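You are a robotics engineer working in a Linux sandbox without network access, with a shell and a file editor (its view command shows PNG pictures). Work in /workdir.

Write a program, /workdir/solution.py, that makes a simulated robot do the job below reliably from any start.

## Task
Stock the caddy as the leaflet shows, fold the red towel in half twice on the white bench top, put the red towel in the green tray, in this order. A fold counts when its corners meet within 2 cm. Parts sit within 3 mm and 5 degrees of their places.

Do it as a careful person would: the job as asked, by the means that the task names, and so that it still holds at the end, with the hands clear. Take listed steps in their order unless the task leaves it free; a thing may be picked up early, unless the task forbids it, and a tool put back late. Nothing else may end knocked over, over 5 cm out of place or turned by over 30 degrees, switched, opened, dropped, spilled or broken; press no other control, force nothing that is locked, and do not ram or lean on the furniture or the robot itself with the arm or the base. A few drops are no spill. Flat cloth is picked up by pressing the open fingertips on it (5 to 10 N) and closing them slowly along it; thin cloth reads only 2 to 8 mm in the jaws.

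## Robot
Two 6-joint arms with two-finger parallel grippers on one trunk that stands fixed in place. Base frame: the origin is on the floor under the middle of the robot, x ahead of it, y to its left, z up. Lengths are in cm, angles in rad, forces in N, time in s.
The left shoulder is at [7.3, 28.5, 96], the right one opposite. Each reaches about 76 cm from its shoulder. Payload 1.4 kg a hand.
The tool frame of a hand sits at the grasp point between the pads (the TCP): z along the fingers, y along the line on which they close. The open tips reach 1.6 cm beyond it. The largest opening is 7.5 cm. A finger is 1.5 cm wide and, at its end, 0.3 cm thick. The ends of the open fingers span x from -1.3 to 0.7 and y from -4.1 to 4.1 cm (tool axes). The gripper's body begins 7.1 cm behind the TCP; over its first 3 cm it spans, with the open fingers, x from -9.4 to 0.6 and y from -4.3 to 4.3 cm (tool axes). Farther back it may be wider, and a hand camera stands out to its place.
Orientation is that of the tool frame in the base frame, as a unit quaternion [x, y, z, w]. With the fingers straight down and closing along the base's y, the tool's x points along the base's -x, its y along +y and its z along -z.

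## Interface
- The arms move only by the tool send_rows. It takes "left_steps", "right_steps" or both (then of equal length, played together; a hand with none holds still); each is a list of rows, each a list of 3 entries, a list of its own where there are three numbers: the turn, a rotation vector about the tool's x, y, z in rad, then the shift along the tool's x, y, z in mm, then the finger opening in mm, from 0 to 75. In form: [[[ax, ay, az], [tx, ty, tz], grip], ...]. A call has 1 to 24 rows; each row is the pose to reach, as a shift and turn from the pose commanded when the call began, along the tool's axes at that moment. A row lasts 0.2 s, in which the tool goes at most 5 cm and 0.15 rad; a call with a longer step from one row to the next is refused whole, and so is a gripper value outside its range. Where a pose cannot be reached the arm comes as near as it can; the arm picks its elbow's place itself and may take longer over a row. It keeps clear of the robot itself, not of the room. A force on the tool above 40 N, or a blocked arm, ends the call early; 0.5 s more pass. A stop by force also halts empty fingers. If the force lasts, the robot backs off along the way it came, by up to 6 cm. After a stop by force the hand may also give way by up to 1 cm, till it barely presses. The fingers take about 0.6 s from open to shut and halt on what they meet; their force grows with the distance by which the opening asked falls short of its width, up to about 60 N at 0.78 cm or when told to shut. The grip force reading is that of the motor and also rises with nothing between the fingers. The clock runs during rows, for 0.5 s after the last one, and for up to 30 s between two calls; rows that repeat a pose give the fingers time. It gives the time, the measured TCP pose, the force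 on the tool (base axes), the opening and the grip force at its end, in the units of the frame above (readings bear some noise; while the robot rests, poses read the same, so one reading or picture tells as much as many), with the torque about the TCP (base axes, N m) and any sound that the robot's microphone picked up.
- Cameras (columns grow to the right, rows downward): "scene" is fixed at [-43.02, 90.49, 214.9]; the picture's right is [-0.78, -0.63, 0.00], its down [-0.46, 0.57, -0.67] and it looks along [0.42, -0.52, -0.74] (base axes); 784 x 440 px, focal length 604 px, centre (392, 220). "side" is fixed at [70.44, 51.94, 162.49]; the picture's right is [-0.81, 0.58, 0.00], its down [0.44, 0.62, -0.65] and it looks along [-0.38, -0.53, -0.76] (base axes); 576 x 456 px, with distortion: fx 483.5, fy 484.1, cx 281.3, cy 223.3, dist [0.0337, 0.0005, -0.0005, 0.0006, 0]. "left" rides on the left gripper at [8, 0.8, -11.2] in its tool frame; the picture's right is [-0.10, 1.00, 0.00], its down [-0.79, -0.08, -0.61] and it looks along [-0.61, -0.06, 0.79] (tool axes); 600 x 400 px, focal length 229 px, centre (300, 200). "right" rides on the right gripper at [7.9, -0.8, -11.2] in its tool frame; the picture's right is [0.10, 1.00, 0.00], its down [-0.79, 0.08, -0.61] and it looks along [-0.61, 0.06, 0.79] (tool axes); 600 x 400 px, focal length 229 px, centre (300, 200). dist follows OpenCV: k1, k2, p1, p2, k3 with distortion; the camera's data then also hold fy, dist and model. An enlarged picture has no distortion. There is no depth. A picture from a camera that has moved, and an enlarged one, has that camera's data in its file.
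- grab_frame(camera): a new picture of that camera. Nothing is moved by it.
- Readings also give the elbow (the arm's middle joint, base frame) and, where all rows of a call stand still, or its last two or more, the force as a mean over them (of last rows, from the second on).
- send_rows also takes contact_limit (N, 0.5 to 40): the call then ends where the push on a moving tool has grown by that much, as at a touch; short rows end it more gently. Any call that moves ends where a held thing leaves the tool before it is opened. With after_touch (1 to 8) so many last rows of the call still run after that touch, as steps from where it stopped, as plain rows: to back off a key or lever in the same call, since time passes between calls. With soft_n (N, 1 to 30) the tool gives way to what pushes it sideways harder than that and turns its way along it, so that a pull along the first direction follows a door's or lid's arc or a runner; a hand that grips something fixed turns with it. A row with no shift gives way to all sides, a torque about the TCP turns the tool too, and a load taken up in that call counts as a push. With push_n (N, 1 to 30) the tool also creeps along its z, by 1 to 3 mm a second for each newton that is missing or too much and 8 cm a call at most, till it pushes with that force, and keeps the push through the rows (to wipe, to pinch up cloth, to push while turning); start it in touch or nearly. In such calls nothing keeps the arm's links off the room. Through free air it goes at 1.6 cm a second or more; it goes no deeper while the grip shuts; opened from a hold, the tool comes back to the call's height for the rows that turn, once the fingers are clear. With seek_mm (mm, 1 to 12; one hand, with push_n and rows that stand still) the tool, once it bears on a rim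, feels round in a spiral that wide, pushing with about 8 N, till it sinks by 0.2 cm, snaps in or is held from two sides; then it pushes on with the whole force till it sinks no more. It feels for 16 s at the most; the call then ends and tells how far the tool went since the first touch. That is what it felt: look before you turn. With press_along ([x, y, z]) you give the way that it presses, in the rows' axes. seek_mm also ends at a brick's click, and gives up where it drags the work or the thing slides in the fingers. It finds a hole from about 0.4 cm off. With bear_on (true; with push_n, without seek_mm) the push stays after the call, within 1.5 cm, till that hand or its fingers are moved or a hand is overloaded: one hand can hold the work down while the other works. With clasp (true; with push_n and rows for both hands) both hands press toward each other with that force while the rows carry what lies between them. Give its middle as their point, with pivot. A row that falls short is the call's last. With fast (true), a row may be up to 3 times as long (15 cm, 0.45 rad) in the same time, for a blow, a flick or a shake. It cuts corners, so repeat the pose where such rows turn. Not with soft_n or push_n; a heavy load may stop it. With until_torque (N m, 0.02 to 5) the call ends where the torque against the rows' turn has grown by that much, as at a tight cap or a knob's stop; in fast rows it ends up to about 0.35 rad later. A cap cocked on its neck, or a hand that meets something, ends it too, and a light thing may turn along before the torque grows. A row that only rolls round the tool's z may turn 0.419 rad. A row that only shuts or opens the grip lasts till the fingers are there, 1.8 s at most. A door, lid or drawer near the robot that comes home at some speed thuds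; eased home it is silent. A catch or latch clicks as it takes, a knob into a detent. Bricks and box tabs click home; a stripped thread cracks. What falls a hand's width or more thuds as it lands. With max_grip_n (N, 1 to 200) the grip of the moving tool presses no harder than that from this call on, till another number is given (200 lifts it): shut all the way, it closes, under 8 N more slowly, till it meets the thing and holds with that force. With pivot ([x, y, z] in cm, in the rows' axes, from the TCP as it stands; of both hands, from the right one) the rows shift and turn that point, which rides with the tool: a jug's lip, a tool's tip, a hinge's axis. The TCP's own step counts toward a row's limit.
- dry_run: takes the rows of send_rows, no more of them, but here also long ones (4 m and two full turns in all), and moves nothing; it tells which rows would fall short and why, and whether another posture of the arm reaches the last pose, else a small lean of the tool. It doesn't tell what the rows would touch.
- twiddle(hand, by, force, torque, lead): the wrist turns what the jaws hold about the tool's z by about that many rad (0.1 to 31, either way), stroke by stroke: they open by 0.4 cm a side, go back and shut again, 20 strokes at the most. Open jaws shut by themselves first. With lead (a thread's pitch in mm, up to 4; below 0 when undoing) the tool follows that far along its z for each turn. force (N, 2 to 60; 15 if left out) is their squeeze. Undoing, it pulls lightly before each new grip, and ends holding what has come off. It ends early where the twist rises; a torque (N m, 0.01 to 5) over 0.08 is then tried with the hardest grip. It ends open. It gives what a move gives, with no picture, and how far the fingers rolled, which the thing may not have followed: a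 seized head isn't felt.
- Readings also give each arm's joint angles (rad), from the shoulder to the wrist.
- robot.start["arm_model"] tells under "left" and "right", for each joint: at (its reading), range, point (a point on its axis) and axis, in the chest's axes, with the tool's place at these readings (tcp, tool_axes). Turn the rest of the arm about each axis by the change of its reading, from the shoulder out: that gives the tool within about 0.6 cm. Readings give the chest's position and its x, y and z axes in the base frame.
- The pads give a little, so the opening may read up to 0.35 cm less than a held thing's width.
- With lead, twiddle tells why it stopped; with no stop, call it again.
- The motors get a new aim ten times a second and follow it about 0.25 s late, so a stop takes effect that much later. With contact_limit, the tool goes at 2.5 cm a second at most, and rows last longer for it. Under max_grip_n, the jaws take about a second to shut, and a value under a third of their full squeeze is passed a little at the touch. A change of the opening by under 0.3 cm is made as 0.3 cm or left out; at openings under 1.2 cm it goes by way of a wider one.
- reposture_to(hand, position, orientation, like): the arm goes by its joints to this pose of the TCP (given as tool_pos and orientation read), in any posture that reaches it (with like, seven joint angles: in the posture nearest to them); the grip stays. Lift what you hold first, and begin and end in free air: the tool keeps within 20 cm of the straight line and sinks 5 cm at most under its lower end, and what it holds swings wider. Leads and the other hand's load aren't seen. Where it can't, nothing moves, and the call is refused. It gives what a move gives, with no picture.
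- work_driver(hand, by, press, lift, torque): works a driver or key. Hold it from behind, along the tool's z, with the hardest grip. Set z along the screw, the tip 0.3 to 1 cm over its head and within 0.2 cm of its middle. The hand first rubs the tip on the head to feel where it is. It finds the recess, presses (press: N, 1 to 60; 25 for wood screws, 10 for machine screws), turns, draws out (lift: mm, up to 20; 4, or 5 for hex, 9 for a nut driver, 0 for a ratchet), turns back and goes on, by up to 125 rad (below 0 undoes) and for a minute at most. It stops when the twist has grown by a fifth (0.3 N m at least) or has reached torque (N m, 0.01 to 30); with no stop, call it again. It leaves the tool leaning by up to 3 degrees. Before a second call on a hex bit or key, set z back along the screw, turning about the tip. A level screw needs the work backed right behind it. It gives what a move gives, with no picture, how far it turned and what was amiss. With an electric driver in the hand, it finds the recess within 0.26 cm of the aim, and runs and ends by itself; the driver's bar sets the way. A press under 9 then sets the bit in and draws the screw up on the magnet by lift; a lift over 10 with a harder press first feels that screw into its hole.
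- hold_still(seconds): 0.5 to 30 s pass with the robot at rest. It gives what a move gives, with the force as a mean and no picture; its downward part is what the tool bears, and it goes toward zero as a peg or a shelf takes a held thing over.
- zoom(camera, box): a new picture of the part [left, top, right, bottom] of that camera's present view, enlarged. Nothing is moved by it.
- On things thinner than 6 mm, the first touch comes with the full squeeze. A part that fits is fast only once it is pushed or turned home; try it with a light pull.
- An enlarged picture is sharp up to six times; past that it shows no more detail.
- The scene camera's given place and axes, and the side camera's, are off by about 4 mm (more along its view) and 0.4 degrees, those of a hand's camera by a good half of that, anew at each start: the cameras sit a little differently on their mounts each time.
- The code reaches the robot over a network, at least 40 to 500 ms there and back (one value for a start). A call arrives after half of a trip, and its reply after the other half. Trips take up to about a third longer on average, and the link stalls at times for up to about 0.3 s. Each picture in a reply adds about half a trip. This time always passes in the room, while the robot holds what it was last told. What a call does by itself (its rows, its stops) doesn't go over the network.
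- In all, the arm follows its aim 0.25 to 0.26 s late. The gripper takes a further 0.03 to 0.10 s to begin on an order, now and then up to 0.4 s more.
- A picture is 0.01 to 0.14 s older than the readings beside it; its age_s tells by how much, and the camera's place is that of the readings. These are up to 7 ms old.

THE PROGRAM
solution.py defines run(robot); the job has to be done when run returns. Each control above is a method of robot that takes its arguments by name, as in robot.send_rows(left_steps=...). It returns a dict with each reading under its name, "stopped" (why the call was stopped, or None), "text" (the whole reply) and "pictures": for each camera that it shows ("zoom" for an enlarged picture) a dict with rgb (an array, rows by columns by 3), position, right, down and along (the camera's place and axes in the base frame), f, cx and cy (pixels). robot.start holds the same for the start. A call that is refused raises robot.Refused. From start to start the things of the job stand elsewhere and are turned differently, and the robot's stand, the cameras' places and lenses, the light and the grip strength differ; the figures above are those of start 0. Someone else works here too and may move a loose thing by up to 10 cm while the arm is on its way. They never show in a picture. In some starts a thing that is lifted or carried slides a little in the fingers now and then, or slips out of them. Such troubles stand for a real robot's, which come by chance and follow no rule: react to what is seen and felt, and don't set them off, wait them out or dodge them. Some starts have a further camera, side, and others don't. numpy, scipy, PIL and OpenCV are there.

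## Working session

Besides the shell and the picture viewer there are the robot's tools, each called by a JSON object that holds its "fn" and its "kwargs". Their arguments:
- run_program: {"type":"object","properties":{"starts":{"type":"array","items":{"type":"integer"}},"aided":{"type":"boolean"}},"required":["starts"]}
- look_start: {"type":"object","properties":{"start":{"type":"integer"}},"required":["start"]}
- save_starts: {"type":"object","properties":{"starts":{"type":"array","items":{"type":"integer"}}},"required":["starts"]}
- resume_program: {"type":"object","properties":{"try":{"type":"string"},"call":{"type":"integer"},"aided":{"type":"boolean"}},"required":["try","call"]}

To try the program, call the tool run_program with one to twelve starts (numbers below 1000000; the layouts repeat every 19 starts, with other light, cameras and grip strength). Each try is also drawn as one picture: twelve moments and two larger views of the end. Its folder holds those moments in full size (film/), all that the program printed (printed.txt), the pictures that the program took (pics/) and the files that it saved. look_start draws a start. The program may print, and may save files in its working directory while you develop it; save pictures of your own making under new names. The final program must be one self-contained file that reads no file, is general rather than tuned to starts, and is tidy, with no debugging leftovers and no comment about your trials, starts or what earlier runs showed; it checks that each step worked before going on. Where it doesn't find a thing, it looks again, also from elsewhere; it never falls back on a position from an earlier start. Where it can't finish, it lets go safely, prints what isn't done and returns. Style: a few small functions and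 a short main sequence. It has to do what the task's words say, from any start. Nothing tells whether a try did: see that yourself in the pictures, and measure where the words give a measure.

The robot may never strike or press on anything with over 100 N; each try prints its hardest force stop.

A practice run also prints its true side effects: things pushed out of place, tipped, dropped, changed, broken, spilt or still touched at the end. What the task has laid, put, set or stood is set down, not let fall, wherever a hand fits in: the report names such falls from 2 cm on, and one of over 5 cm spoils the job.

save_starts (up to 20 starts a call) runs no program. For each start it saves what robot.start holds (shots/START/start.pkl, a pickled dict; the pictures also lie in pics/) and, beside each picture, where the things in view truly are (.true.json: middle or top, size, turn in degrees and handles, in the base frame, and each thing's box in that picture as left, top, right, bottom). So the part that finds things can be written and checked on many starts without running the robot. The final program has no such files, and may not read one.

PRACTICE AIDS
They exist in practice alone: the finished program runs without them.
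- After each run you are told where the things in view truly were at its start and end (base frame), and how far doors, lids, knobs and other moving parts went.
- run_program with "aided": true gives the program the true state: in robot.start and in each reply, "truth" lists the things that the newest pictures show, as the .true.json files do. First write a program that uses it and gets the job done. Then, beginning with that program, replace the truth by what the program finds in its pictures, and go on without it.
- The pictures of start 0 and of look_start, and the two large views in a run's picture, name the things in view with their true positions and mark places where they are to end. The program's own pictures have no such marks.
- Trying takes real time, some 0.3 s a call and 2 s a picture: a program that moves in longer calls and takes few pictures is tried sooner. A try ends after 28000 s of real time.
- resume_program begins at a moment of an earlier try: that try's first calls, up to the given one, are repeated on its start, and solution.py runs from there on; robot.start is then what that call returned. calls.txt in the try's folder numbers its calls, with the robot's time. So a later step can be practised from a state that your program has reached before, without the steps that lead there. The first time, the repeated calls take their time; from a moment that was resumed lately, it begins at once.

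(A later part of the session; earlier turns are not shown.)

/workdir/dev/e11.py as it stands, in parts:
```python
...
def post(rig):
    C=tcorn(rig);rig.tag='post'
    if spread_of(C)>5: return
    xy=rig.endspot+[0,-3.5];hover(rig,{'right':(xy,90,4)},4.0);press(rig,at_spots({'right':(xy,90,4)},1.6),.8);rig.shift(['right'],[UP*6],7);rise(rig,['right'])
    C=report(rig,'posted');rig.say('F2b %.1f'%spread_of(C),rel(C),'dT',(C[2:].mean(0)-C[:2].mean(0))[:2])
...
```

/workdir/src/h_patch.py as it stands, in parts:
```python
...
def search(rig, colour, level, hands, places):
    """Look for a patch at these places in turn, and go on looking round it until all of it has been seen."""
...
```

```bash
cd /workdir/dev; python3 q30.py 028 | cut -c1-150; python3 q30.py 022,024 first | cut -c1-150
```

```text
028 171 0 [(3, 2.1)] wNone  the fingers hold no cloth w 7.5 0 F[20.3, 26.5]
028 171 0 [(3, 2.1)] wNone  the fingers hold no cloth w 7.5 0 F[20.3, 29.7]
028 171 0 [(3, 2.0), (0, 1.2)] w[0.38, 0.32] span 36.4 OK T[28.6, 28.9]
028 172 1 [(3, 2.4), (0, 1.1)] w[0.36, 0.35] span 36.7 OK F[28.0, 28.7]
028 173 2 [(3, 1.8), (0, 1.6)] w[0.33, 0.4]  stopped in row 6 (right hand): th F[24.6, 14.2]
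028 173 2 [(2, 2.1), (0, 8.5)] wNone  the way is blocked w 0.45 0.47 40 F[18.4, 11.2]
028 173 2 [(3, 2.9), (1, 1.0)] w[0.45, 0.42] span 33.3 OK F[19.6, 28.8]
028 173 2 [(3, 1.7), (1, 1.7)] w[0.23, 0.38] span 36.6 OK F[26.8, 28.5]
028 173 2 [(3, 2.4), (1, 6.3)] w[0.25, 0.42] span 37.0 OK F[23.3, 27.6]
028 173 2 [(2, 2.1), (1, 1.7)] w[0.35, 0.3] span 36.9 OK T[28.6, 28.3]
028 176 5 [(3, 2.1)] wNone  the fingers hold no cloth w 7.49  F[19.7, 24.7]
028 176 5 [(3, 2.1), (0, 1.5)] w[0.47, 0.35] span 36.9 OK T[28.9, 29.1]
028 178 7 [(3, 2.3)] wNone  the fingers hold no cloth w 7.5 0 F[25.8, 16.3]
028 178 7 [(3, 2.2), (0, 1.7)] w[0.43, 0.36] span 36.3 OK T[28.8, 28.9]
028 180 9 [(3, 2.1)] wNone  the fingers hold no cloth w 7.49  F[20.0, 27.7]
028 180 9 [(3, 2.0), (0, 1.4)] w[0.42, 0.45] span 36.6 OK T[28.4, 28.7]
028 181 10 [(3, 2.3)] wNone  the fingers hold no cloth w 7.5 0 F[25.2, 15.8]
028 181 10 [(3, 2.3), (0, 1.1)] w[0.36, 0.33] span 36.5 OK T[28.1, 28.9]
028 184 13 [(3, 2.1), (0, 1.5)] w[0.38, 0.32] span 36.8 OK T[28.4, 29.5]
028 186 15 [(3, 2.5)] wNone  the fingers hold no cloth w 7.5 0 F[19.2, 29.3]
028 186 15 [(3, 2.4), (0, 1.4)] w[0.3, 0.39] span 36.7 OK T[28.8, 29.4]
028 187 16 [(3, 2.2)] wNone  the fingers hold no cloth w 7.5 0 F[25.4, 16.5]
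028 187 16 [(3, 2.3), (0, 1.7)] w[0.36, 0.36] span 36.9 OK F[27.5, 29.2]
028 188 17 [(3, 2.2), (0, 1.3)] wNone  stopped in row 17 (right hand): t F[25.4, 18.4]
028 188 17 [(1, 8.6)] wNone  the fingers hold no cloth w 7.49  F[25.2, 19.2]
028 188 17 [(2, 2.2), (0, 1.1)] w[0.36, 0.38] span 36.5 OK F[28.8, 16.7]
028 188 17 [(2, 2.9), (1, 1.3)] w[0.29, 0.43] span 36.4 OK F[29.0, 25.1]
028 188 17 [(2, 2.9), (1, 1.2)] w[0.43, 0.65] span 36.5 OK T[28.7, 28.5]
028 189 18 [(3, 2.3), (0, 1.2)] w[0.26, 0.11] span 36.2 OK F[29.0, 34.8]
028 189 18 [(0, 4.8), (1, 10.3)] w[0.33, 0.41] span 36.7 OK F[15.5, 16.8]
028 189 18 [(3, 2.0), (0, 1.0)] w[0.3, 0.22] span 36.7 OK T[28.7, 29.6]
022 133 0 [(3, 1.5), (0, 1.3)] w[0.33, 0.37] span 36.9 OK T[28.4, 29.2]
022 134 1 [(3, 1.5), (0, 0.9)] w[0.37, 0.31] span 37.2 OK F[26.4, 29.1]
022 135 2 [(3, 1.3), (0, 0.9)] w[0.36, 0.42] span 37.6 OK F[28.0, 29.6]
022 138 5 [(3, 1.2), (0, 1.3)] wNone  the fingers hold no cloth w 0.0 0 F[19.3, 26.3]
022 140 7 [(3, 1.5), (0, 1.3)] w[0.6, 0.26] span 37.1 OK F[26.0, 29.0]
022 142 9 [(3, 1.3), (0, 1.1)] w[0.34, 0.27]  stopped in row 15 (right hand): t F[13.6, 10.5]
022 143 10 [(3, 1.6), (0, 0.9)] w[0.31, 0.31] span 37.5 OK T[28.1, 29.3]
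022 146 13 [(3, 1.3), (0, 0.7)] w[0.28, 0.32] span 37.1 OK T[28.2, 29.6]
022 148 15 [(3, 1.5), (0, 1.0)] w[0.47, 0.31] span 37.6 OK T[29.2, 29.0]
022 149 16 [(3, 1.5), (0, 1.3)] w[0.66, 0.27] span 37.4 OK F[24.8, 29.5]
022 150 17 [(3, 1.5), (0, 1.2)] w[0.35, 0.3] span 37.0 OK T[29.2, 29.0]
022 151 18 [(3, 1.5), (0, 3.0)] w[0.38, 0.41]  stopped in row 23 (right hand): t F[9.1, 19.8]
024 152 0 [(3, 1.3), (0, 1.1)] w[0.43, 0.35]  stopped in row 19 (right hand): t F[29.7, 36.1]
024 153 1 [(3, 1.8), (0, 0.9)] w[0.34, 0.29] span 36.2 OK F[25.7, 28.9]
024 154 2 [(3, 1.2), (0, 1.4)] w[0.55, 0.33]  stopped in row 8 (right hand): th F[25.9, 22.9]
024 157 5 [(3, 1.4), (0, 1.4)] w[0.38, 0.34] span 36.7 OK T[28.8, 29.0]
024 159 7 [(3, 1.6), (0, 1.5)] w[0.36, 0.33] span 36.8 OK T[28.1, 28.9]
024 161 9 [(3, 1.3), (0, 1.0)] w[0.53, 0.28] span 37.1 OK T[28.8, 29.2]
024 162 10 [(3, 1.7), (0, 0.8)] w[0.4, 0.26] span 36.0 OK T[28.1, 29.3]
024 165 13 [(3, 1.3), (0, 0.9)] w[0.3, 0.29]  stopped in row 13 (right hand): t F[27.8, 29.4]
024 167 15 [(3, 1.6), (0, 0.9)] w[0.38, 0.29] span 36.6 OK T[28.2, 29.2]
024 168 16 [(3, 1.5), (0, 1.5)] w[0.47, 0.25] span 36.7 OK F[28.0, 29.1]
024 169 17 [(3, 1.6), (0, 1.3)] w[0.34, 0.23] span 36.3 OK T[29.3, 28.8]
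024 170 18 [(3, 1.4), (0, 0.8)] w[0.29, 0.29] span 36.3 OK T[28.2, 29.9]
```

```bash
cd /workdir/dev; cat vw.py | head -30; python3 vw.py 028_start176,028_start171,028_start188 "tag=='spread' and cam=='right'" 3 330
```

```text
from lib import *
import sys
def views(run):
    out=[]
    with open(glob.glob(f'/workdir/runs/{run}')[0]+'/views.pkl','rb') as f:
        while True:
            try: out.append(pickle.load(f))
            except EOFError: return out
def img(e): return cv2.imdecode(e['png'],1)
def mkview(e):
    v=View(e['cam'],dict(e['pic'],rgb=img(e)),e['T'],e['white'])
    if e['cam'] in SIDE: v.hide_hand(inv(e['mounts'][e['cam']]),e['now'][e['cam']+'_width'])
    return v
def tile(i,label,H=300):
    h,w=i.shape[:2]
    if w>1.5*h: i=i[:,(w-int(1.5*h))//2:][:,:int(1.5*h)]
    i=cv2.resize(i,(int(i.shape[1]*H/h),H),interpolation=cv2.INTER_AREA).copy();cv2.putText(i,label,(5,16),0,.5,(255,255,0),1);return i
if __name__=='__main__':
    ims=[]
    for run in sys.argv[1].split(','):
        for e in views(run):
            n,tag,cam=e['n'],e['tag'],e['cam'];name=e['extra'].get('name')
            if eval(sys.argv[2]): ims.append(tile(img(e),f"{run.split('t')[-1]}:{n} {cam} {tag}",int(sys.argv[4]) if len(sys.argv)>4 else 260))
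    sheet(ims,int(sys.argv[3]) if len(sys.argv)>3 else 4,'/workdir/v/a.png');print(len(ims))
16
```

View /workdir/v/a.png

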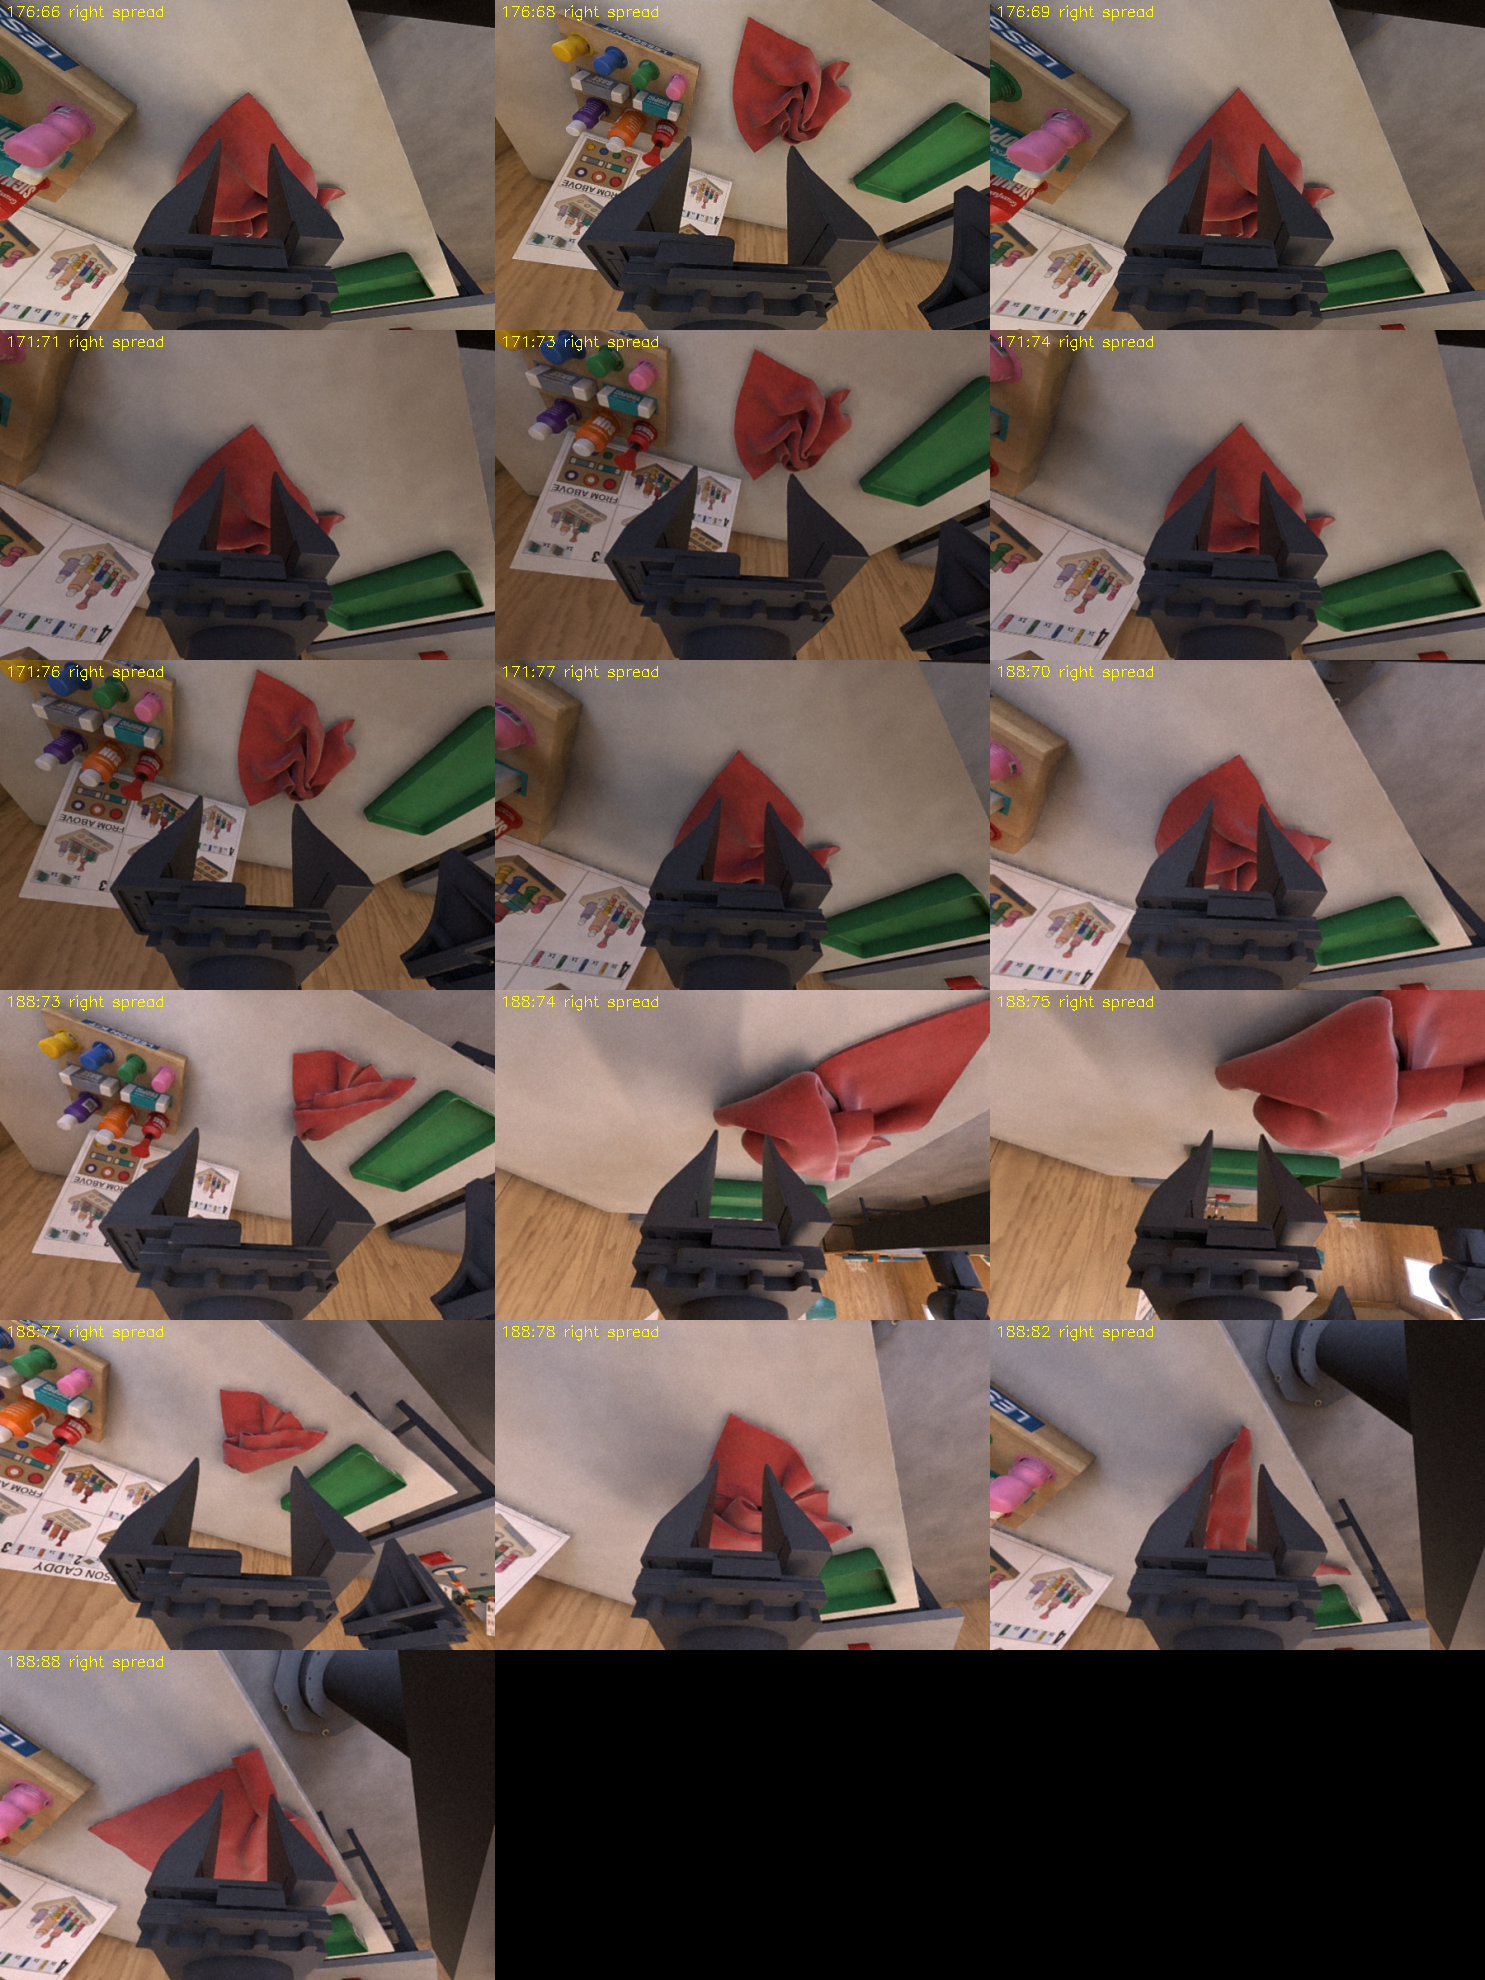

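```bash
cd /workdir; for d in runs/022_* runs/024_* runs/028_*; do s=${d##*start}; echo "$s L$((s%19)) slid $(grep -c SLID $d/log.txt) stockdrop $(awk '/STOCKED/{exit} /left the tool/{n++} END{print n+0}' $d/log.txt) towelslip $(grep -c 'FAIL.*held thing' $d/log.txt) grip $(grep -m1 'take spray' $d/log.txt | awk '{print $8}') $(grep -m1 'FAIL.*held thing' $d/log.txt | cut -c1-50)"; done | awk '{print}' | column -c 200; awk '/> spread/{p=1} p{print} /FAIL/{exit}' runs/028_start173/log.txt | cut -c1-210;  awk '/> spread/{p=1} p{print} /FAIL/{exit}' runs/028_start188/log.txt | cut -c1-210
```

```text
[555 1080 p82] > spread
[561 1088 p83]   prepinch w 7.5 3.7 46.7 24.4 74.3 | 59.8 18.9 74.3 | 68.3 7.4 76.8 | 41.0 4.1 74.3 0.37 79.5 tips [43.   5.1 80.1]
[561 1088 p83]   aim [9] (3, array([1.6 , 0.86]))
[568 1116 p83]   press right 0.9/2 | 0.3/2 | 0.2/3 | 0.2/5 | 0.2/7 | 0.1/9
[582 1170 p83]   pinched w 7.5 0.47 46.7 24.4 74.3 | 59.8 18.9 74.3 | 67.6 5.8 76.9 | 40.8 3.4 74.8 0.36 79.5 tips [42.4  4.8 74.9]
[584 1180 p83]   carried w 7.5 0.47 46.7 24.5 74.3 | 59.8 18.9 74.4 | 66.1 0.4 74.3 | 39.7 -3.5 81.2 0.4 81.2 tips [41.5 -2.1 81.2]
[588 1203 p84]   prepinch w 3.7 0.47 46.7 24.5 74.3 | 59.8 18.9 74.4 | 66.1 0.4 74.3 | 39.7 -3.5 81.2 0.39 81.2 tips [46.8 22.7 80.6] [41.5 -2.2 81.2]
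[588 1203 p84]   aim [22] (0, array([-0.1 , -1.57]))
[594 1227 p84]   press left 1.2/-1 | 0.3/2 | 0.0/4 | 0.0/9 | -0.0/12
[599 1255 p84]   pinched w 0.33 0.47 46.2 23.9 76.8 | 59.8 18.9 74.4 | 66.1 0.4 74.3 | 39.7 -3.6 81.2 0.39 81.2 tips [46.6 23.  76.2] [41.4 -2.2 81.2]
[603 1277 p84]   carried w 0.33 0.4 43.7 29.1 106.5 | 42.0 32.1 79.1 | 41.4 -8.7 77.5 | 43.4 -7.5 106.3 0.21 107.1 tips [ 44.5  28.6 105.7] [ 44.6  -5.9 105.9]
[604 1286 p84] STOP stopped in row 6 (right hand): the held thing left the tool; the commanded pose is now the measured one
[604 1286 p84] FAIL spread stopped in row 6 (right hand): the held thing left the tool; the commanded pose is now the measured one w 0.3 0.0 51.8 29.4 105.7 | 61.2 34.7 79.5 | 52.4 8.8 74.7 | 54.8 18.4 76.1 0.1
[383 782 p70] > spread
[387 790 p71]   prepinch w 7.49 3.65 32.1 4.8 74.3 | 46.8 4.2 74.3 | 57.2 -2.7 75.5 | 32.6 -12.5 74.3 0.34 80.0 tips [ 34.1 -10.8  80.1]
[387 790 p71]   aim [4] (3, array([1.53, 1.53]))
[392 806 p71]   press right 1.0/1 | 0.4/3 | 0.3/8 | 0.2/13
[402 844 p71]   pinched w 7.49 0.29 32.1 4.8 74.3 | 46.8 4.2 74.3 | 57.3 -4.0 75.6 | 32.2 -13.2 76.5 0.34 79.9 tips [ 33.9 -11.4  76.6]
[404 853 p71]   carried w 7.49 0.29 32.1 4.8 74.3 | 46.8 4.2 74.4 | 57.3 -9.0 74.3 | 34.0 -22.9 81.2 0.37 81.2 tips [ 35.6 -21.   81.2]
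[409 872 p72]   prepinch w 3.7 0.29 32.1 4.8 74.3 | 46.8 4.2 74.4 | 57.3 -9.0 74.3 | 34.0 -23.0 81.2 0.37 81.2 tips [33.4  3.9 80.5] [ 35.6 -21.1  81.2]
[409 872 p72]   aim [23] (0, array([ 0.99, -0.83]))
[415 895 p72]   press left 1.1/2 | 0.3/4 | 0.2/5 | 0.1/10 | 0.1/15
[424 936 p72]   pinched w 0.36 0.29 31.9 5.0 76.3 | 46.8 4.2 74.4 | 57.3 -9.0 74.3 | 34.0 -23.0 81.2 0.36 81.2 tips [32.8  4.4 76.2] [ 35.6 -21.1  81.1]
[429 957 p72] STOP stopped in row 17 (right hand): the held thing left the tool; the commanded pose is now the measured one
[429 957 p72] FAIL spread stopped in row 17 (right hand): the held thing left the tool; the commanded pose is now the measured one w 0.36 0.05 35.5 19.3 105.9 | 30.1 16.4 78.3 | 37.7 -5.1 74.3 | 29.9 3.7 75.4 0bash: column: command not found
```

```bash
cd /workdir; for d in runs/022_* runs/024_* runs/028_*; do s=${d##*start}; echo "$s L$((s%19)) slid $(grep -c SLID $d/log.txt) drop $(awk '/STOCKED/{exit} /left the tool/{n++} END{print n+0}' $d/log.txt) tslip $(grep -c 'FAIL.*held thing' $d/log.txt) $(grep -m1 'take spray' $d/log.txt | awk '{print $8}')"; done | paste - - -
```

```text
133 L0 slid 1 drop 0 tslip 0 36.1	134 L1 slid 4 drop 0 tslip 0 35.8	135 L2 slid 0 drop 0 tslip 0 39.5
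138 L5 slid 2 drop 0 tslip 0 34.6	140 L7 slid 2 drop 0 tslip 0 38.5	142 L9 slid 3 drop 0 tslip 1 36.4
143 L10 slid 0 drop 0 tslip 0 35.6	146 L13 slid 0 drop 0 tslip 0 33.3	148 L15 slid 1 drop 0 tslip 0 35.2
149 L16 slid 0 drop 0 tslip 1 32.7	150 L17 slid 0 drop 0 tslip 0 37.1	151 L18 slid 0 drop 0 tslip 1 39.4
152 L0 slid 3 drop 0 tslip 1 35.9	153 L1 slid 1 drop 0 tslip 0 36.5	154 L2 slid 6 drop 1 tslip 2 39.4
157 L5 slid 2 drop 0 tslip 0 35.6	159 L7 slid 0 drop 0 tslip 0 38.6	161 L9 slid 6 drop 1 tslip 0 35.8
162 L10 slid 0 drop 0 tslip 0 35.2	165 L13 slid 1 drop 0 tslip 1 36.8	167 L15 slid 0 drop 0 tslip 1 35.6
168 L16 slid 0 drop 0 tslip 0 35.8	169 L17 slid 1 drop 0 tslip 0 36.2	170 L18 slid 0 drop 0 tslip 0 39.6
171 L0 slid 1 drop 1 tslip 0 35.5	172 L1 slid 0 drop 0 tslip 0 35.8	173 L2 slid 3 drop 0 tslip 1 40.6
176 L5 slid 0 drop 0 tslip 0 35.8	178 L7 slid 1 drop 0 tslip 0 38.0	180 L9 slid 10 drop 0 tslip 0 34.1
181 L10 slid 0 drop 0 tslip 0 35.9	184 L13 slid 2 drop 1 tslip 0 36.3	186 L15 slid 0 drop 0 tslip 0 35.9
187 L16 slid 0 drop 0 tslip 0 36.3	188 L17 slid 1 drop 0 tslip 1 36.2	189 L18 slid 0 drop 0 tslip 0 39.3
```

```bash
cd /workdir/dev; cat q41.py; python3 q41.py 028 2>&1 | tail -14 | cut -c1-200
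```

```text
from vw import *
import re
def nums(s): return [float(x) for x in re.findall(r'-?\d+\.?\d*',s)]
for d in sorted(glob.glob('/workdir/runs/022_*')+glob.glob('/workdir/runs/024_*')):
    run=d.split('/')[-1];V=views(run);E=[e for e in V if e['tag']=='fold_open'][:2]
    L=[re.sub(r'^\[[^]]*\] ','',l.rstrip()) for l in open(d+'/log.txt')]
    I=[i for i,l in enumerate(L) if l.startswith('> fold_open')]
    if not I or len(E)<2: continue
    i=I[0];pre=next(l for l in L[i:] if l.startswith('  prepinch'));post=next(l for l in L[i:] if l.startswith('  pinched'));f=nums(next(l for l in L[i:] if l.startswith('F1')).split('}')[-1])
    C=np.array(nums(pre.split(' w ')[1])[2:14]).reshape(4,3);C2=np.array(nums(post.split(' w ')[1])[2:14]).reshape(4,3)
    if C[1,0]<C[0,0] or C[1,1]<C[2,1]: continue
    s=run
    for e,(a,b),F in zip(E,((0,1),(3,2)),(f[0],f[3])):
        h=e['cam'];p=Patch([mkview(e)],'towel',0.4,(C[a,:2]+C[b,:2])/2)
        far=p.far_corner(SIDE[h])[0];near=p.corners(-1)[h]
        s+=' | %s len %.1f (true %.1f) efar %.1f enear %.1f mv %.1f %.1f F %.1f'%(h[0],norm(far-near),norm(C[a,:2]-C[b,:2]),far[0]-C[b,0],near[0]-C[a,0],C2[b,0]-C[b,0],C2[a,0]-C[a,0],F)
    print(s)
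022_start146 | l len 29.5 (true 29.0) efar -0.2 enear -0.7 mv -1.8 1.5 F 1.1 | r len 29.3 (true 29.3) efar -0.1 enear -0.1 mv -1.6 1.9 F 1.2
022_start148 | l len 29.3 (true 29.4) efar -0.3 enear -0.2 mv -1.8 1.7 F 0.5 | r len 29.0 (true 29.2) efar -0.1 enear 0.2 mv -2.0 1.6 F 1.4
022_start149 | l len 29.4 (true 29.1) efar 0.1 enear -0.2 mv -2.2 1.8 F 1.3 | r len 28.7 (true 28.7) efar 0.0 enear 0.1 mv -1.7 1.2 F 0.7
022_start150 | l len 29.7 (true 29.3) efar 0.1 enear -0.2 mv -1.4 1.8 F 0.5 | r len 29.3 (true 29.2) efar 0.0 enear -0.0 mv -1.9 2.3 F 3.5
024_start153 | l len 28.4 (true 29.2) efar -1.0 enear -0.3 mv -1.2 2.4 F 3.8 | r len 29.0 (true 29.0) efar 0.2 enear 0.2 mv -1.7 1.3 F 0.9
024_start157 | l len 29.0 (true 28.8) efar 0.2 enear 0.0 mv -1.8 1.4 F 0.9 | r len 29.3 (true 29.5) efar -0.1 enear 0.1 mv -1.7 1.8 F 0.8
024_start159 | l len 28.5 (true 28.5) efar 0.1 enear 0.2 mv -1.9 1.7 F 1.8 | r len 29.4 (true 29.0) efar 0.1 enear -0.3 mv -2.9 1.8 F -0.3
024_start161 | l len 29.3 (true 29.3) efar -0.0 enear 0.0 mv -1.7 1.8 F 0.6 | r len 30.2 (true 29.3) efar -0.0 enear -0.8 mv -1.8 2.0 F 1.0
024_start162 | l len 29.4 (true 29.0) efar -0.5 enear -0.9 mv -2.0 1.3 F 1.0 | r len 29.6 (true 29.2) efar 0.0 enear -0.3 mv -1.8 1.9 F 1.1
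024_start165 | l len 29.9 (true 28.8) efar -0.4 enear -1.4 mv -1.8 1.7 F 0.7 | r len 29.4 (true 29.4) efar 0.1 enear 0.1 mv -2.1 1.7 F 0.7
024_start167 | l len 29.2 (true 28.6) efar -0.0 enear -0.6 mv -1.4 1.3 F 0.7 | r len 29.3 (true 29.5) efar 0.0 enear 0.2 mv -2.3 1.7 F 1.0
024_start168 | l len 29.5 (true 29.3) efar -0.0 enear -0.2 mv -2.2 1.7 F 0.9 | r len 29.2 (true 29.4) efar 0.1 enear 0.3 mv -1.5 2.1 F 1.2
024_start169 | l len 29.9 (true 29.3) efar 0.4 enear -0.2 mv -1.5 1.9 F 0.8 | r len 29.5 (true 29.1) efar 0.2 enear -0.2 mv -1.8 1.7 F 1.1
024_start170 | l len 29.5 (true 29.3) efar -0.5 enear -0.7 mv -1.7 2.8 F 1.9 | r len 29.7 (true 29.5) efar 0.2 enear 0.1 mv -1.9 1.8 F 0.5
```

```bash
cd /workdir/dev; cat > q44.py <<'EOF'
import glob,re,sys,numpy as np
def nums(s): return [float(x) for x in re.findall(r'-?\d+\.?\d*',s)]
rows=[]
for d in sorted(sum([glob.glob(f'/workdir/runs/{r}_*') for r in sys.argv[1].split(',')],[])):
    try: L=[re.sub(r'^\[[^]]*\] ','',l.rstrip()) for l in open(d+'/log.txt')]
    except: continue
    for i in [i for i,l in enumerate(L) if l.startswith('> fold_open')]:
        j=next((k for k in range(i,len(L)) if L[k].startswith('F1')),None)
        if j is None: continue
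        S=L[i:j+1]
        try:
            pre=next(l for l in S if l.startswith('  prepinch'));post=next(l for l in S if l.startswith('  pinched'));aim=nums(next(l for l in S if l.startswith('  aim')))
        except StopIteration: continue
        f=nums(S[-1].split('}')[-1]);sk=re.search(r"skew': (\d+)",S[-1]);sk=int(sk.group(1)) if sk else 0
        C=np.array(nums(pre.split(' w ')[1])[2:14]).reshape(4,3);C2=np.array(nums(post.split(' w ')[1])[2:14]).reshape(4,3);w=nums(post.split(' w ')[1])[:2];T=np.array(nums(post.split('tips')[1])).reshape(2,3)
        if C[1,0]<C[0,0] or C[1,1]<C[2,1]: continue
        s=f'{d[14:17]} {d[-3:]} sk{sk:2d}'
        for k,((a,b),F) in enumerate(zip(((0,1),(3,2)),(f[0:2],f[3:5]))):
            s+=' | aim %.2f len %.1f mvfar %.1f mvnear %.1f in %.1f w %.2f F %5.1f %4.1f'%(abs(aim[k]),np.linalg.norm(C[a,:2]-C[b,:2]),C2[b,0]-C[b,0],C2[a,0]-C[a,0],abs(T[k,1]-(C[a,1]+C[b,1])/2),w[k],*F)
        print(s)
EOF
python3 q44.py 022,024,026,027,028
```

```text
022 133 sk 0 | aim 14.85 len 28.9 mvfar -2.0 mvnear 1.2 in 1.9 w 0.41 F   1.1 -0.2 | aim 14.56 len 29.3 mvfar -1.6 mvnear 2.0 in 1.9 w 0.37 F   1.2 -0.3
022 134 sk 0 | aim 14.98 len 26.6 mvfar -2.2 mvnear -0.8 in 1.3 w 0.37 F   1.1 -0.1 | aim 14.69 len 29.1 mvfar -1.6 mvnear 1.8 in 1.7 w 0.37 F   1.5  0.2
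022 135 sk 0 | aim 15.35 len 29.3 mvfar -2.2 mvnear 1.6 in 2.1 w 0.47 F   0.9 -0.3 | aim 14.86 len 29.3 mvfar -1.9 mvnear 1.6 in 1.9 w 0.38 F   1.3  0.0
022 138 sk 0 | aim 14.73 len 29.3 mvfar -2.0 mvnear 1.7 in 1.5 w 0.38 F   1.2 -0.5 | aim 15.00 len 29.3 mvfar -2.2 mvnear 1.5 in 1.7 w 0.37 F   1.5 -0.0
022 143 sk 0 | aim 15.48 len 28.9 mvfar -2.2 mvnear 1.0 in 1.7 w 0.37 F   0.9 -0.5 | aim 14.54 len 29.1 mvfar -1.9 mvnear 1.6 in 2.6 w 0.37 F   0.7 -0.1
022 146 sk 0 | aim 15.01 len 29.0 mvfar -1.8 mvnear 1.5 in 1.4 w 0.37 F   1.1 -0.5 | aim 14.77 len 29.3 mvfar -1.6 mvnear 1.9 in 2.3 w 0.36 F   1.2 -0.2
022 148 sk 0 | aim 14.91 len 29.4 mvfar -1.8 mvnear 1.7 in 1.6 w 0.35 F   0.5 -0.5 | aim 14.76 len 29.2 mvfar -2.0 mvnear 1.6 in 2.6 w 0.39 F   1.4  0.0
022 149 sk 0 | aim 14.61 len 29.1 mvfar -2.2 mvnear 1.8 in 1.3 w 0.39 F   1.3 -0.4 | aim 14.63 len 28.7 mvfar -1.7 mvnear 1.2 in 2.2 w 0.48 F   0.7 -0.1
022 150 sk 0 | aim 14.71 len 29.3 mvfar -1.4 mvnear 1.8 in 1.8 w 0.37 F   0.5 -0.8 | aim 14.69 len 29.2 mvfar -1.9 mvnear 2.3 in 2.2 w 0.50 F   3.5 -5.1
022 150 sk 0 | aim 14.59 len 28.6 mvfar -1.5 mvnear 1.6 in 1.8 w 0.38 F   1.1 -0.5 | aim 14.56 len 29.6 mvfar -1.5 mvnear 2.2 in 2.1 w 0.37 F   1.2 -0.1
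024 153 sk 0 | aim 15.68 len 29.2 mvfar -1.2 mvnear 2.4 in 1.0 w 0.38 F   3.8 -1.1 | aim 14.47 len 29.0 mvfar -1.7 mvnear 1.3 in 2.2 w 0.36 F   0.9 -0.8
024 157 sk 0 | aim 14.34 len 28.8 mvfar -1.8 mvnear 1.4 in 1.4 w 0.38 F   0.9 -0.7 | aim 14.72 len 29.5 mvfar -1.7 mvnear 1.8 in 1.9 w 0.38 F   0.8 -0.3
024 159 sk 0 | aim 14.66 len 28.5 mvfar -1.9 mvnear 1.7 in 1.2 w 0.40 F   1.8 -1.3 | aim 14.60 len 29.0 mvfar -2.9 mvnear 1.8 in 2.2 w 0.40 F  -0.3 -1.0
024 161 sk 0 | aim 14.83 len 29.3 mvfar -1.7 mvnear 1.8 in 1.9 w 0.36 F   0.6 -0.4 | aim 14.74 len 29.3 mvfar -1.8 mvnear 2.0 in 2.1 w 0.36 F   1.0 -0.0
024 162 sk 0 | aim 15.25 len 29.0 mvfar -2.0 mvnear 1.3 in 1.2 w 0.43 F   1.0 -0.4 | aim 14.65 len 29.2 mvfar -1.8 mvnear 1.9 in 2.3 w 0.36 F   1.1  0.0
024 165 sk 0 | aim 15.18 len 28.8 mvfar -1.8 mvnear 1.7 in 1.6 w 0.38 F   0.7 -0.7 | aim 14.70 len 29.4 mvfar -2.1 mvnear 1.7 in 2.0 w 0.38 F   0.7 -0.3
024 167 sk 0 | aim 14.70 len 28.6 mvfar -1.4 mvnear 1.3 in 1.6 w 0.38 F   0.7 -0.4 | aim 14.77 len 29.5 mvfar -2.3 mvnear 1.7 in 2.4 w 0.38 F   1.0  0.0
024 168 sk 0 | aim 14.89 len 29.3 mvfar -2.2 mvnear 1.7 in 1.3 w 0.37 F   0.9 -0.4 | aim 14.52 len 29.4 mvfar -1.5 mvnear 2.1 in 2.2 w 0.37 F   1.2 -0.2
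024 169 sk 0 | aim 14.28 len 29.3 mvfar -1.5 mvnear 1.9 in 1.7 w 0.38 F   0.8 -0.2 | aim 14.60 len 29.1 mvfar -1.8 mvnear 1.7 in 2.4 w 0.38 F   1.1  0.2
024 170 sk 0 | aim 15.25 len 29.3 mvfar -1.7 mvnear 2.8 in 1.2 w 0.37 F   1.9 -0.8 | aim 14.68 len 29.5 mvfar -1.9 mvnear 1.8 in 2.0 w 0.43 F   0.5 -0.7
026 114 sk20 | aim 14.52 len 28.9 mvfar -1.7 mvnear 1.8 in 1.6 w 0.36 F   0.8  0.5 | aim 14.21 len 29.3 mvfar -2.0 mvnear 2.3 in 2.2 w 0.39 F   0.8  0.7
027 127 sk20 | aim 14.37 len 28.8 mvfar -2.4 mvnear 1.6 in 1.9 w 0.38 F  -0.5  1.3 | aim 14.30 len 29.3 mvfar -1.4 mvnear 2.4 in 2.2 w 0.35 F   0.7  1.5
028 171 sk10 | aim 14.47 len 29.0 mvfar -1.4 mvnear 2.0 in 1.8 w 0.37 F   0.5 -0.1 | aim 14.28 len 29.0 mvfar -2.2 mvnear 2.6 in 2.2 w 0.40 F   0.1  0.3
028 172 sk10 | aim 14.41 len 28.7 mvfar -2.7 mvnear 1.6 in 1.2 w 0.41 F  -1.3  1.0 | aim 14.29 len 29.0 mvfar -1.6 mvnear 1.9 in 2.7 w 0.36 F   0.8  1.1
028 176 sk14 | aim 14.09 len 29.1 mvfar -1.5 mvnear 2.1 in 1.8 w 0.39 F   0.7  0.3 | aim 14.32 len 29.4 mvfar -1.7 mvnear 2.1 in 2.0 w 0.35 F   0.8  0.6
028 178 sk14 | aim 13.77 len 29.1 mvfar -2.5 mvnear 1.9 in 1.2 w 0.41 F  -1.2  1.5 | aim 14.30 len 28.8 mvfar -2.6 mvnear 2.4 in 2.5 w 0.38 F  -0.2  1.3
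028 180 sk14 | aim 14.35 len 29.1 mvfar -1.6 mvnear 2.1 in 1.4 w 0.38 F   0.6  0.4 | aim 14.46 len 28.8 mvfar -1.7 mvnear 1.8 in 2.1 w 0.42 F   0.5  0.5
028 181 sk10 | aim 15.22 len 28.7 mvfar -1.7 mvnear 1.5 in 1.5 w 0.39 F   0.6 -0.1 | aim 14.19 len 29.0 mvfar -1.4 mvnear 2.1 in 2.3 w 0.39 F   0.6  0.4
028 184 sk10 | aim 14.22 len 29.4 mvfar -1.3 mvnear 2.5 in 1.5 w 0.38 F   0.4  0.7 | aim 14.29 len 29.2 mvfar -1.4 mvnear 2.2 in 2.5 w 0.38 F   0.6  0.6
028 186 sk14 | aim 13.92 len 29.2 mvfar -2.6 mvnear 1.2 in 1.7 w 0.36 F  -1.8  1.4 | aim 14.07 len 29.3 mvfar -1.9 mvnear 2.3 in 2.2 w 0.36 F   0.8  1.5
028 187 sk14 | aim 14.49 len 27.8 mvfar -2.2 mvnear 0.1 in 0.9 w 0.38 F   0.9  0.3 | aim 14.09 len 29.2 mvfar -1.5 mvnear 2.2 in 2.2 w 0.36 F   0.6  0.6
028 189 sk10 | aim 14.84 len 29.6 mvfar -1.7 mvnear 2.7 in 1.2 w 0.37 F   0.9  0.5 | aim 14.15 len 29.2 mvfar -1.4 mvnear 2.1 in 1.8 w 0.41 F   0.9  0.3
```

```bash
cd /workdir; grep -l "not in its pocket" runs/*/printed.txt; ls runs/028_start171; ls runs | wc -l; for d in runs/*; do n=$(awk '/STOCKED/{exit} /left the tool/{n++} END{print n+0}' $d/log.txt 2>/dev/null); [ "$n" != 0 ] && [ -n "$n" ] && echo -n "$(basename $d):$n:$(grep -c STOCKED $d/log.txt) "; done; echo; cat src/a_geometry.py
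```

```text
calls.txt
film
film.png
log.txt
pics
printed.txt
solution.py
views.pkl
182
006_start0:1:0 006_start14:1:0 006_start15:1:0 006_start18:1:0 006_start2:2:0 006_start4:2:0 011_start15:2:0 011_start6:1:0 012_start21:1:1 012_start34:3:0 014_start59:2:0 014_start65:1:1 014_start69:1:1 015_start58:1:1 015_start70:3:1 016_start108:4:0 024_start154:1:1 024_start161:1:1 028_start171:1:1 028_start184:1:1 
"""Stock the caddy as the leaflet shows, fold the red towel twice and lay it in the green tray.

Lengths are in cm, in the base frame. A pose is a 4x4 matrix.
"""
from contextlib import suppress

import cv2
import numpy as np
from numpy.linalg import inv, norm
from scipy import ndimage, optimize
from scipy.spatial.transform import Rotation

BENCH = 74.0
UP = np.array([0.0, 0.0, 1.0])
SIDE = {"left": 1, "right": -1}


class Failed(Exception):
    """A step could not be done."""


# ---------------------------------------------------------------- geometry

def pose(place=(0, 0, 0), turn=(0, 0, 0)):
    """A pose from a place and a rotation vector or matrix."""
    T = np.eye(4)
    T[:3, 3] = place
    T[:3, :3] = turn if np.ndim(turn) == 2 else cv2.Rodrigues(np.array(turn, float))[0]
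    return T


def twist(T):
    """The rotation vector and the shift of a pose."""
    return np.r_[Rotation.from_matrix(T[:3, :3]).as_rotvec(), T[:3, 3]]


def nudged(T, step):
    return T @ pose(step[3:], step[:3])


def shifted(T, by):
    return pose(by) @ T


def turned(T, turn, pivot):
    """The pose turned about a point by a rotation vector in base axes."""
    return pose(pivot, turn) @ shifted(T, np.negative(pivot))


def raised(T, z):
    return shifted(T, UP * (z - T[2, 3]))


def angle_between(A, B):
    return np.degrees(norm(twist(inv(A) @ B)[:3]))


def apart(A, B, lever=12):
    """How far two poses are from each other, a turn counting as the way that the end of a lever goes."""
    return norm(twist(inv(A) @ B) * np.repeat([lever, 1], 3))


def apply(T, points):
    return np.asarray(points, float) @ T[:3, :3].T + T[:3, 3]


def unit(v):
    return v / (norm(v, axis=-1, keepdims=True) + 1e-9)


def heading(v):
    return np.degrees(np.arctan2(v[1], v[0]))


def ray(angle):
    return np.stack([np.cos(np.radians(angle)), np.sin(np.radians(angle))], -1)


def standing(xy, yaw=0.0, z=BENCH):
    return pose([xy[0], xy[1], z], UP * np.radians(yaw))


def tool(place, yaw=0.0, tilt=0.0, lean=0.0):
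    """A tool pose: fingers down, camera looking along yaw, tips swung forward by tilt and sideways by lean."""
    R = Rotation.from_euler("ZYX", [yaw, -tilt, lean], degrees=True).as_matrix()
    return pose(place, R @ np.diag([-1.0, 1.0, -1.0]))


def grid(*axes):
    return np.stack(np.meshgrid(*axes, indexing="ij"), -1)


# ---------------------------------------------------------------- arm model

SHOULDER, UPPER, FORE, WRIST, TCP = 2.0, 26.4, (24.5, 6.0), 7.4, (4.4, 0.0, 16.63)
JOINT_LOW = np.array([-2.5, -1.45, 0.6, -1.48, 0.15, -1.97])
JOINT_HIGH = np.array([2.5, 2.0, 2.8, 1.48, 3.0, 1.97])
FOOT = {hand: pose((6, 30 * side, 96)) for hand, side in SIDE.items()}


def forward(q):
    """The tool's pose from the arm's foot, for joints swing, shoulder, elbow, pitch, side and roll."""
    T = pose(turn=(0, 0, q[0])) @ pose((SHOULDER, 0, 0), (0, q[1], 0))
    T = T @ pose((0, 0, UPPER), (0, q[2] - np.pi / 2, 0)) @ pose((FORE[0], 0, FORE[1]), (0, q[3], 0))
    T = T @ pose((WRIST, 0, 0), (0, 0, q[4] - np.pi / 2)) @ pose(turn=(0, np.pi / 2, 0))
    return T @ pose(turn=(0, 0, q[5])) @ pose(TCP)


def inverse(T):
    """The joints for a tool pose from the arm's foot; beyond its reach the elbow is straight."""
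    x, z = T[:3, 0], T[:3, 2]
    wrist = apply(T, np.negative(TCP))
    swing = np.arctan2(wrist[1], wrist[0])
    out = np.array([np.cos(swing), np.sin(swing), 0])
    pitch = np.arctan2(-z[2], z @ out)
    side = np.arcsin(np.clip(z[1] * out[0] - z[0] * out[1], -1, 1))
    far = np.hypot(*wrist[:2]) - SHOULDER - WRIST * np.cos(pitch)
    high = wrist[2] + WRIST * np.sin(pitch)
    fore = np.hypot(*FORE)
    bend = np.arccos(np.clip((far ** 2 + high ** 2 - UPPER ** 2 - fore ** 2) / (2 * UPPER * fore), -1, 1))
    shoulder = np.arctan2(far, high) - np.arctan2(fore * np.sin(bend), UPPER + fore * np.cos(bend))
    elbow = bend + np.arctan2(FORE[1], FORE[0])
    under = -np.sin(pitch) * out - np.cos(pitch) * UP
    roll = np.arctan2(np.linalg.det([x, z, under]), x @ under)
    return np.array([swing, shoulder, elbow, pitch - shoulder - elbow + np.pi / 2, np.pi / 2 + side, roll])


def joints(hand, T):
    return inverse(inv(FOOT[hand]) @ T)


def reachable(hand, T, slack=0.0):
    q = joints(hand, T)
    return bool((q > JOINT_LOW - slack).all() and (q < JOINT_HIGH + slack).all())


def within_reach(hand, T, most=70, pivot=None, slacks=(0.0, 0.08)):
    """The pose with the fingers swung away from the arm's foot, or toward it, just far enough to reach it."""
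    axis = np.cross(unit((T[:3, 3] - FOOT[hand][:3, 3]) * [1, 1, 0]), UP)
    for slack in slacks:
        for angle in np.radians(sorted(np.arange(-(most // 3) * 1.5, most + 1, 1.5), key=abs)):
            swung = turned(T, angle * axis, T[:3, 3] if pivot is None else pivot)
            if reachable(hand, swung, slack):
                return swung
    raise Failed(f"{T[:3, 3].round()} is out of the {hand} hand's reach")


def finger_points(opening, side):
    z = np.arange(1.6, -6.3, -0.65)
    front = np.interp(-z, [-1.6, 3.1, 4.9], [-0.7, -4.6, -9.2])
    thick = np.interp(-z, [-1.6, 6.2], [0.35, 2.9])
    return np.array([(x, side * (opening / 2 + t), at) for at, f, full in zip(z, front, thick)
                     for x in np.linspace(f, 0.6, int(2.6 - f / 1.2)) for t in (0, full)])


def hand_points(hand, opening):
    """Points over the fingers, the palm and the camera, in the tool's frame."""
    palm = grid(np.linspace(-9.4, 0.6, 9), np.linspace(-4.3, 4.3, 9), [-6.2, -9.5]).reshape(-1, 3)
    camera = grid([6.3, 8, 9.7], np.array([-1.4, 0, 1.4]) + 0.8 * SIDE[hand], [-9.5, -11.2, -12.9]).reshape(-1, 3)
    stalk = grid(np.arange(1, 7), [0], [-11.5]).reshape(-1, 3)
    return np.concatenate([finger_points(opening, -1), finger_points(opening, 1), palm, camera, stalk])
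```

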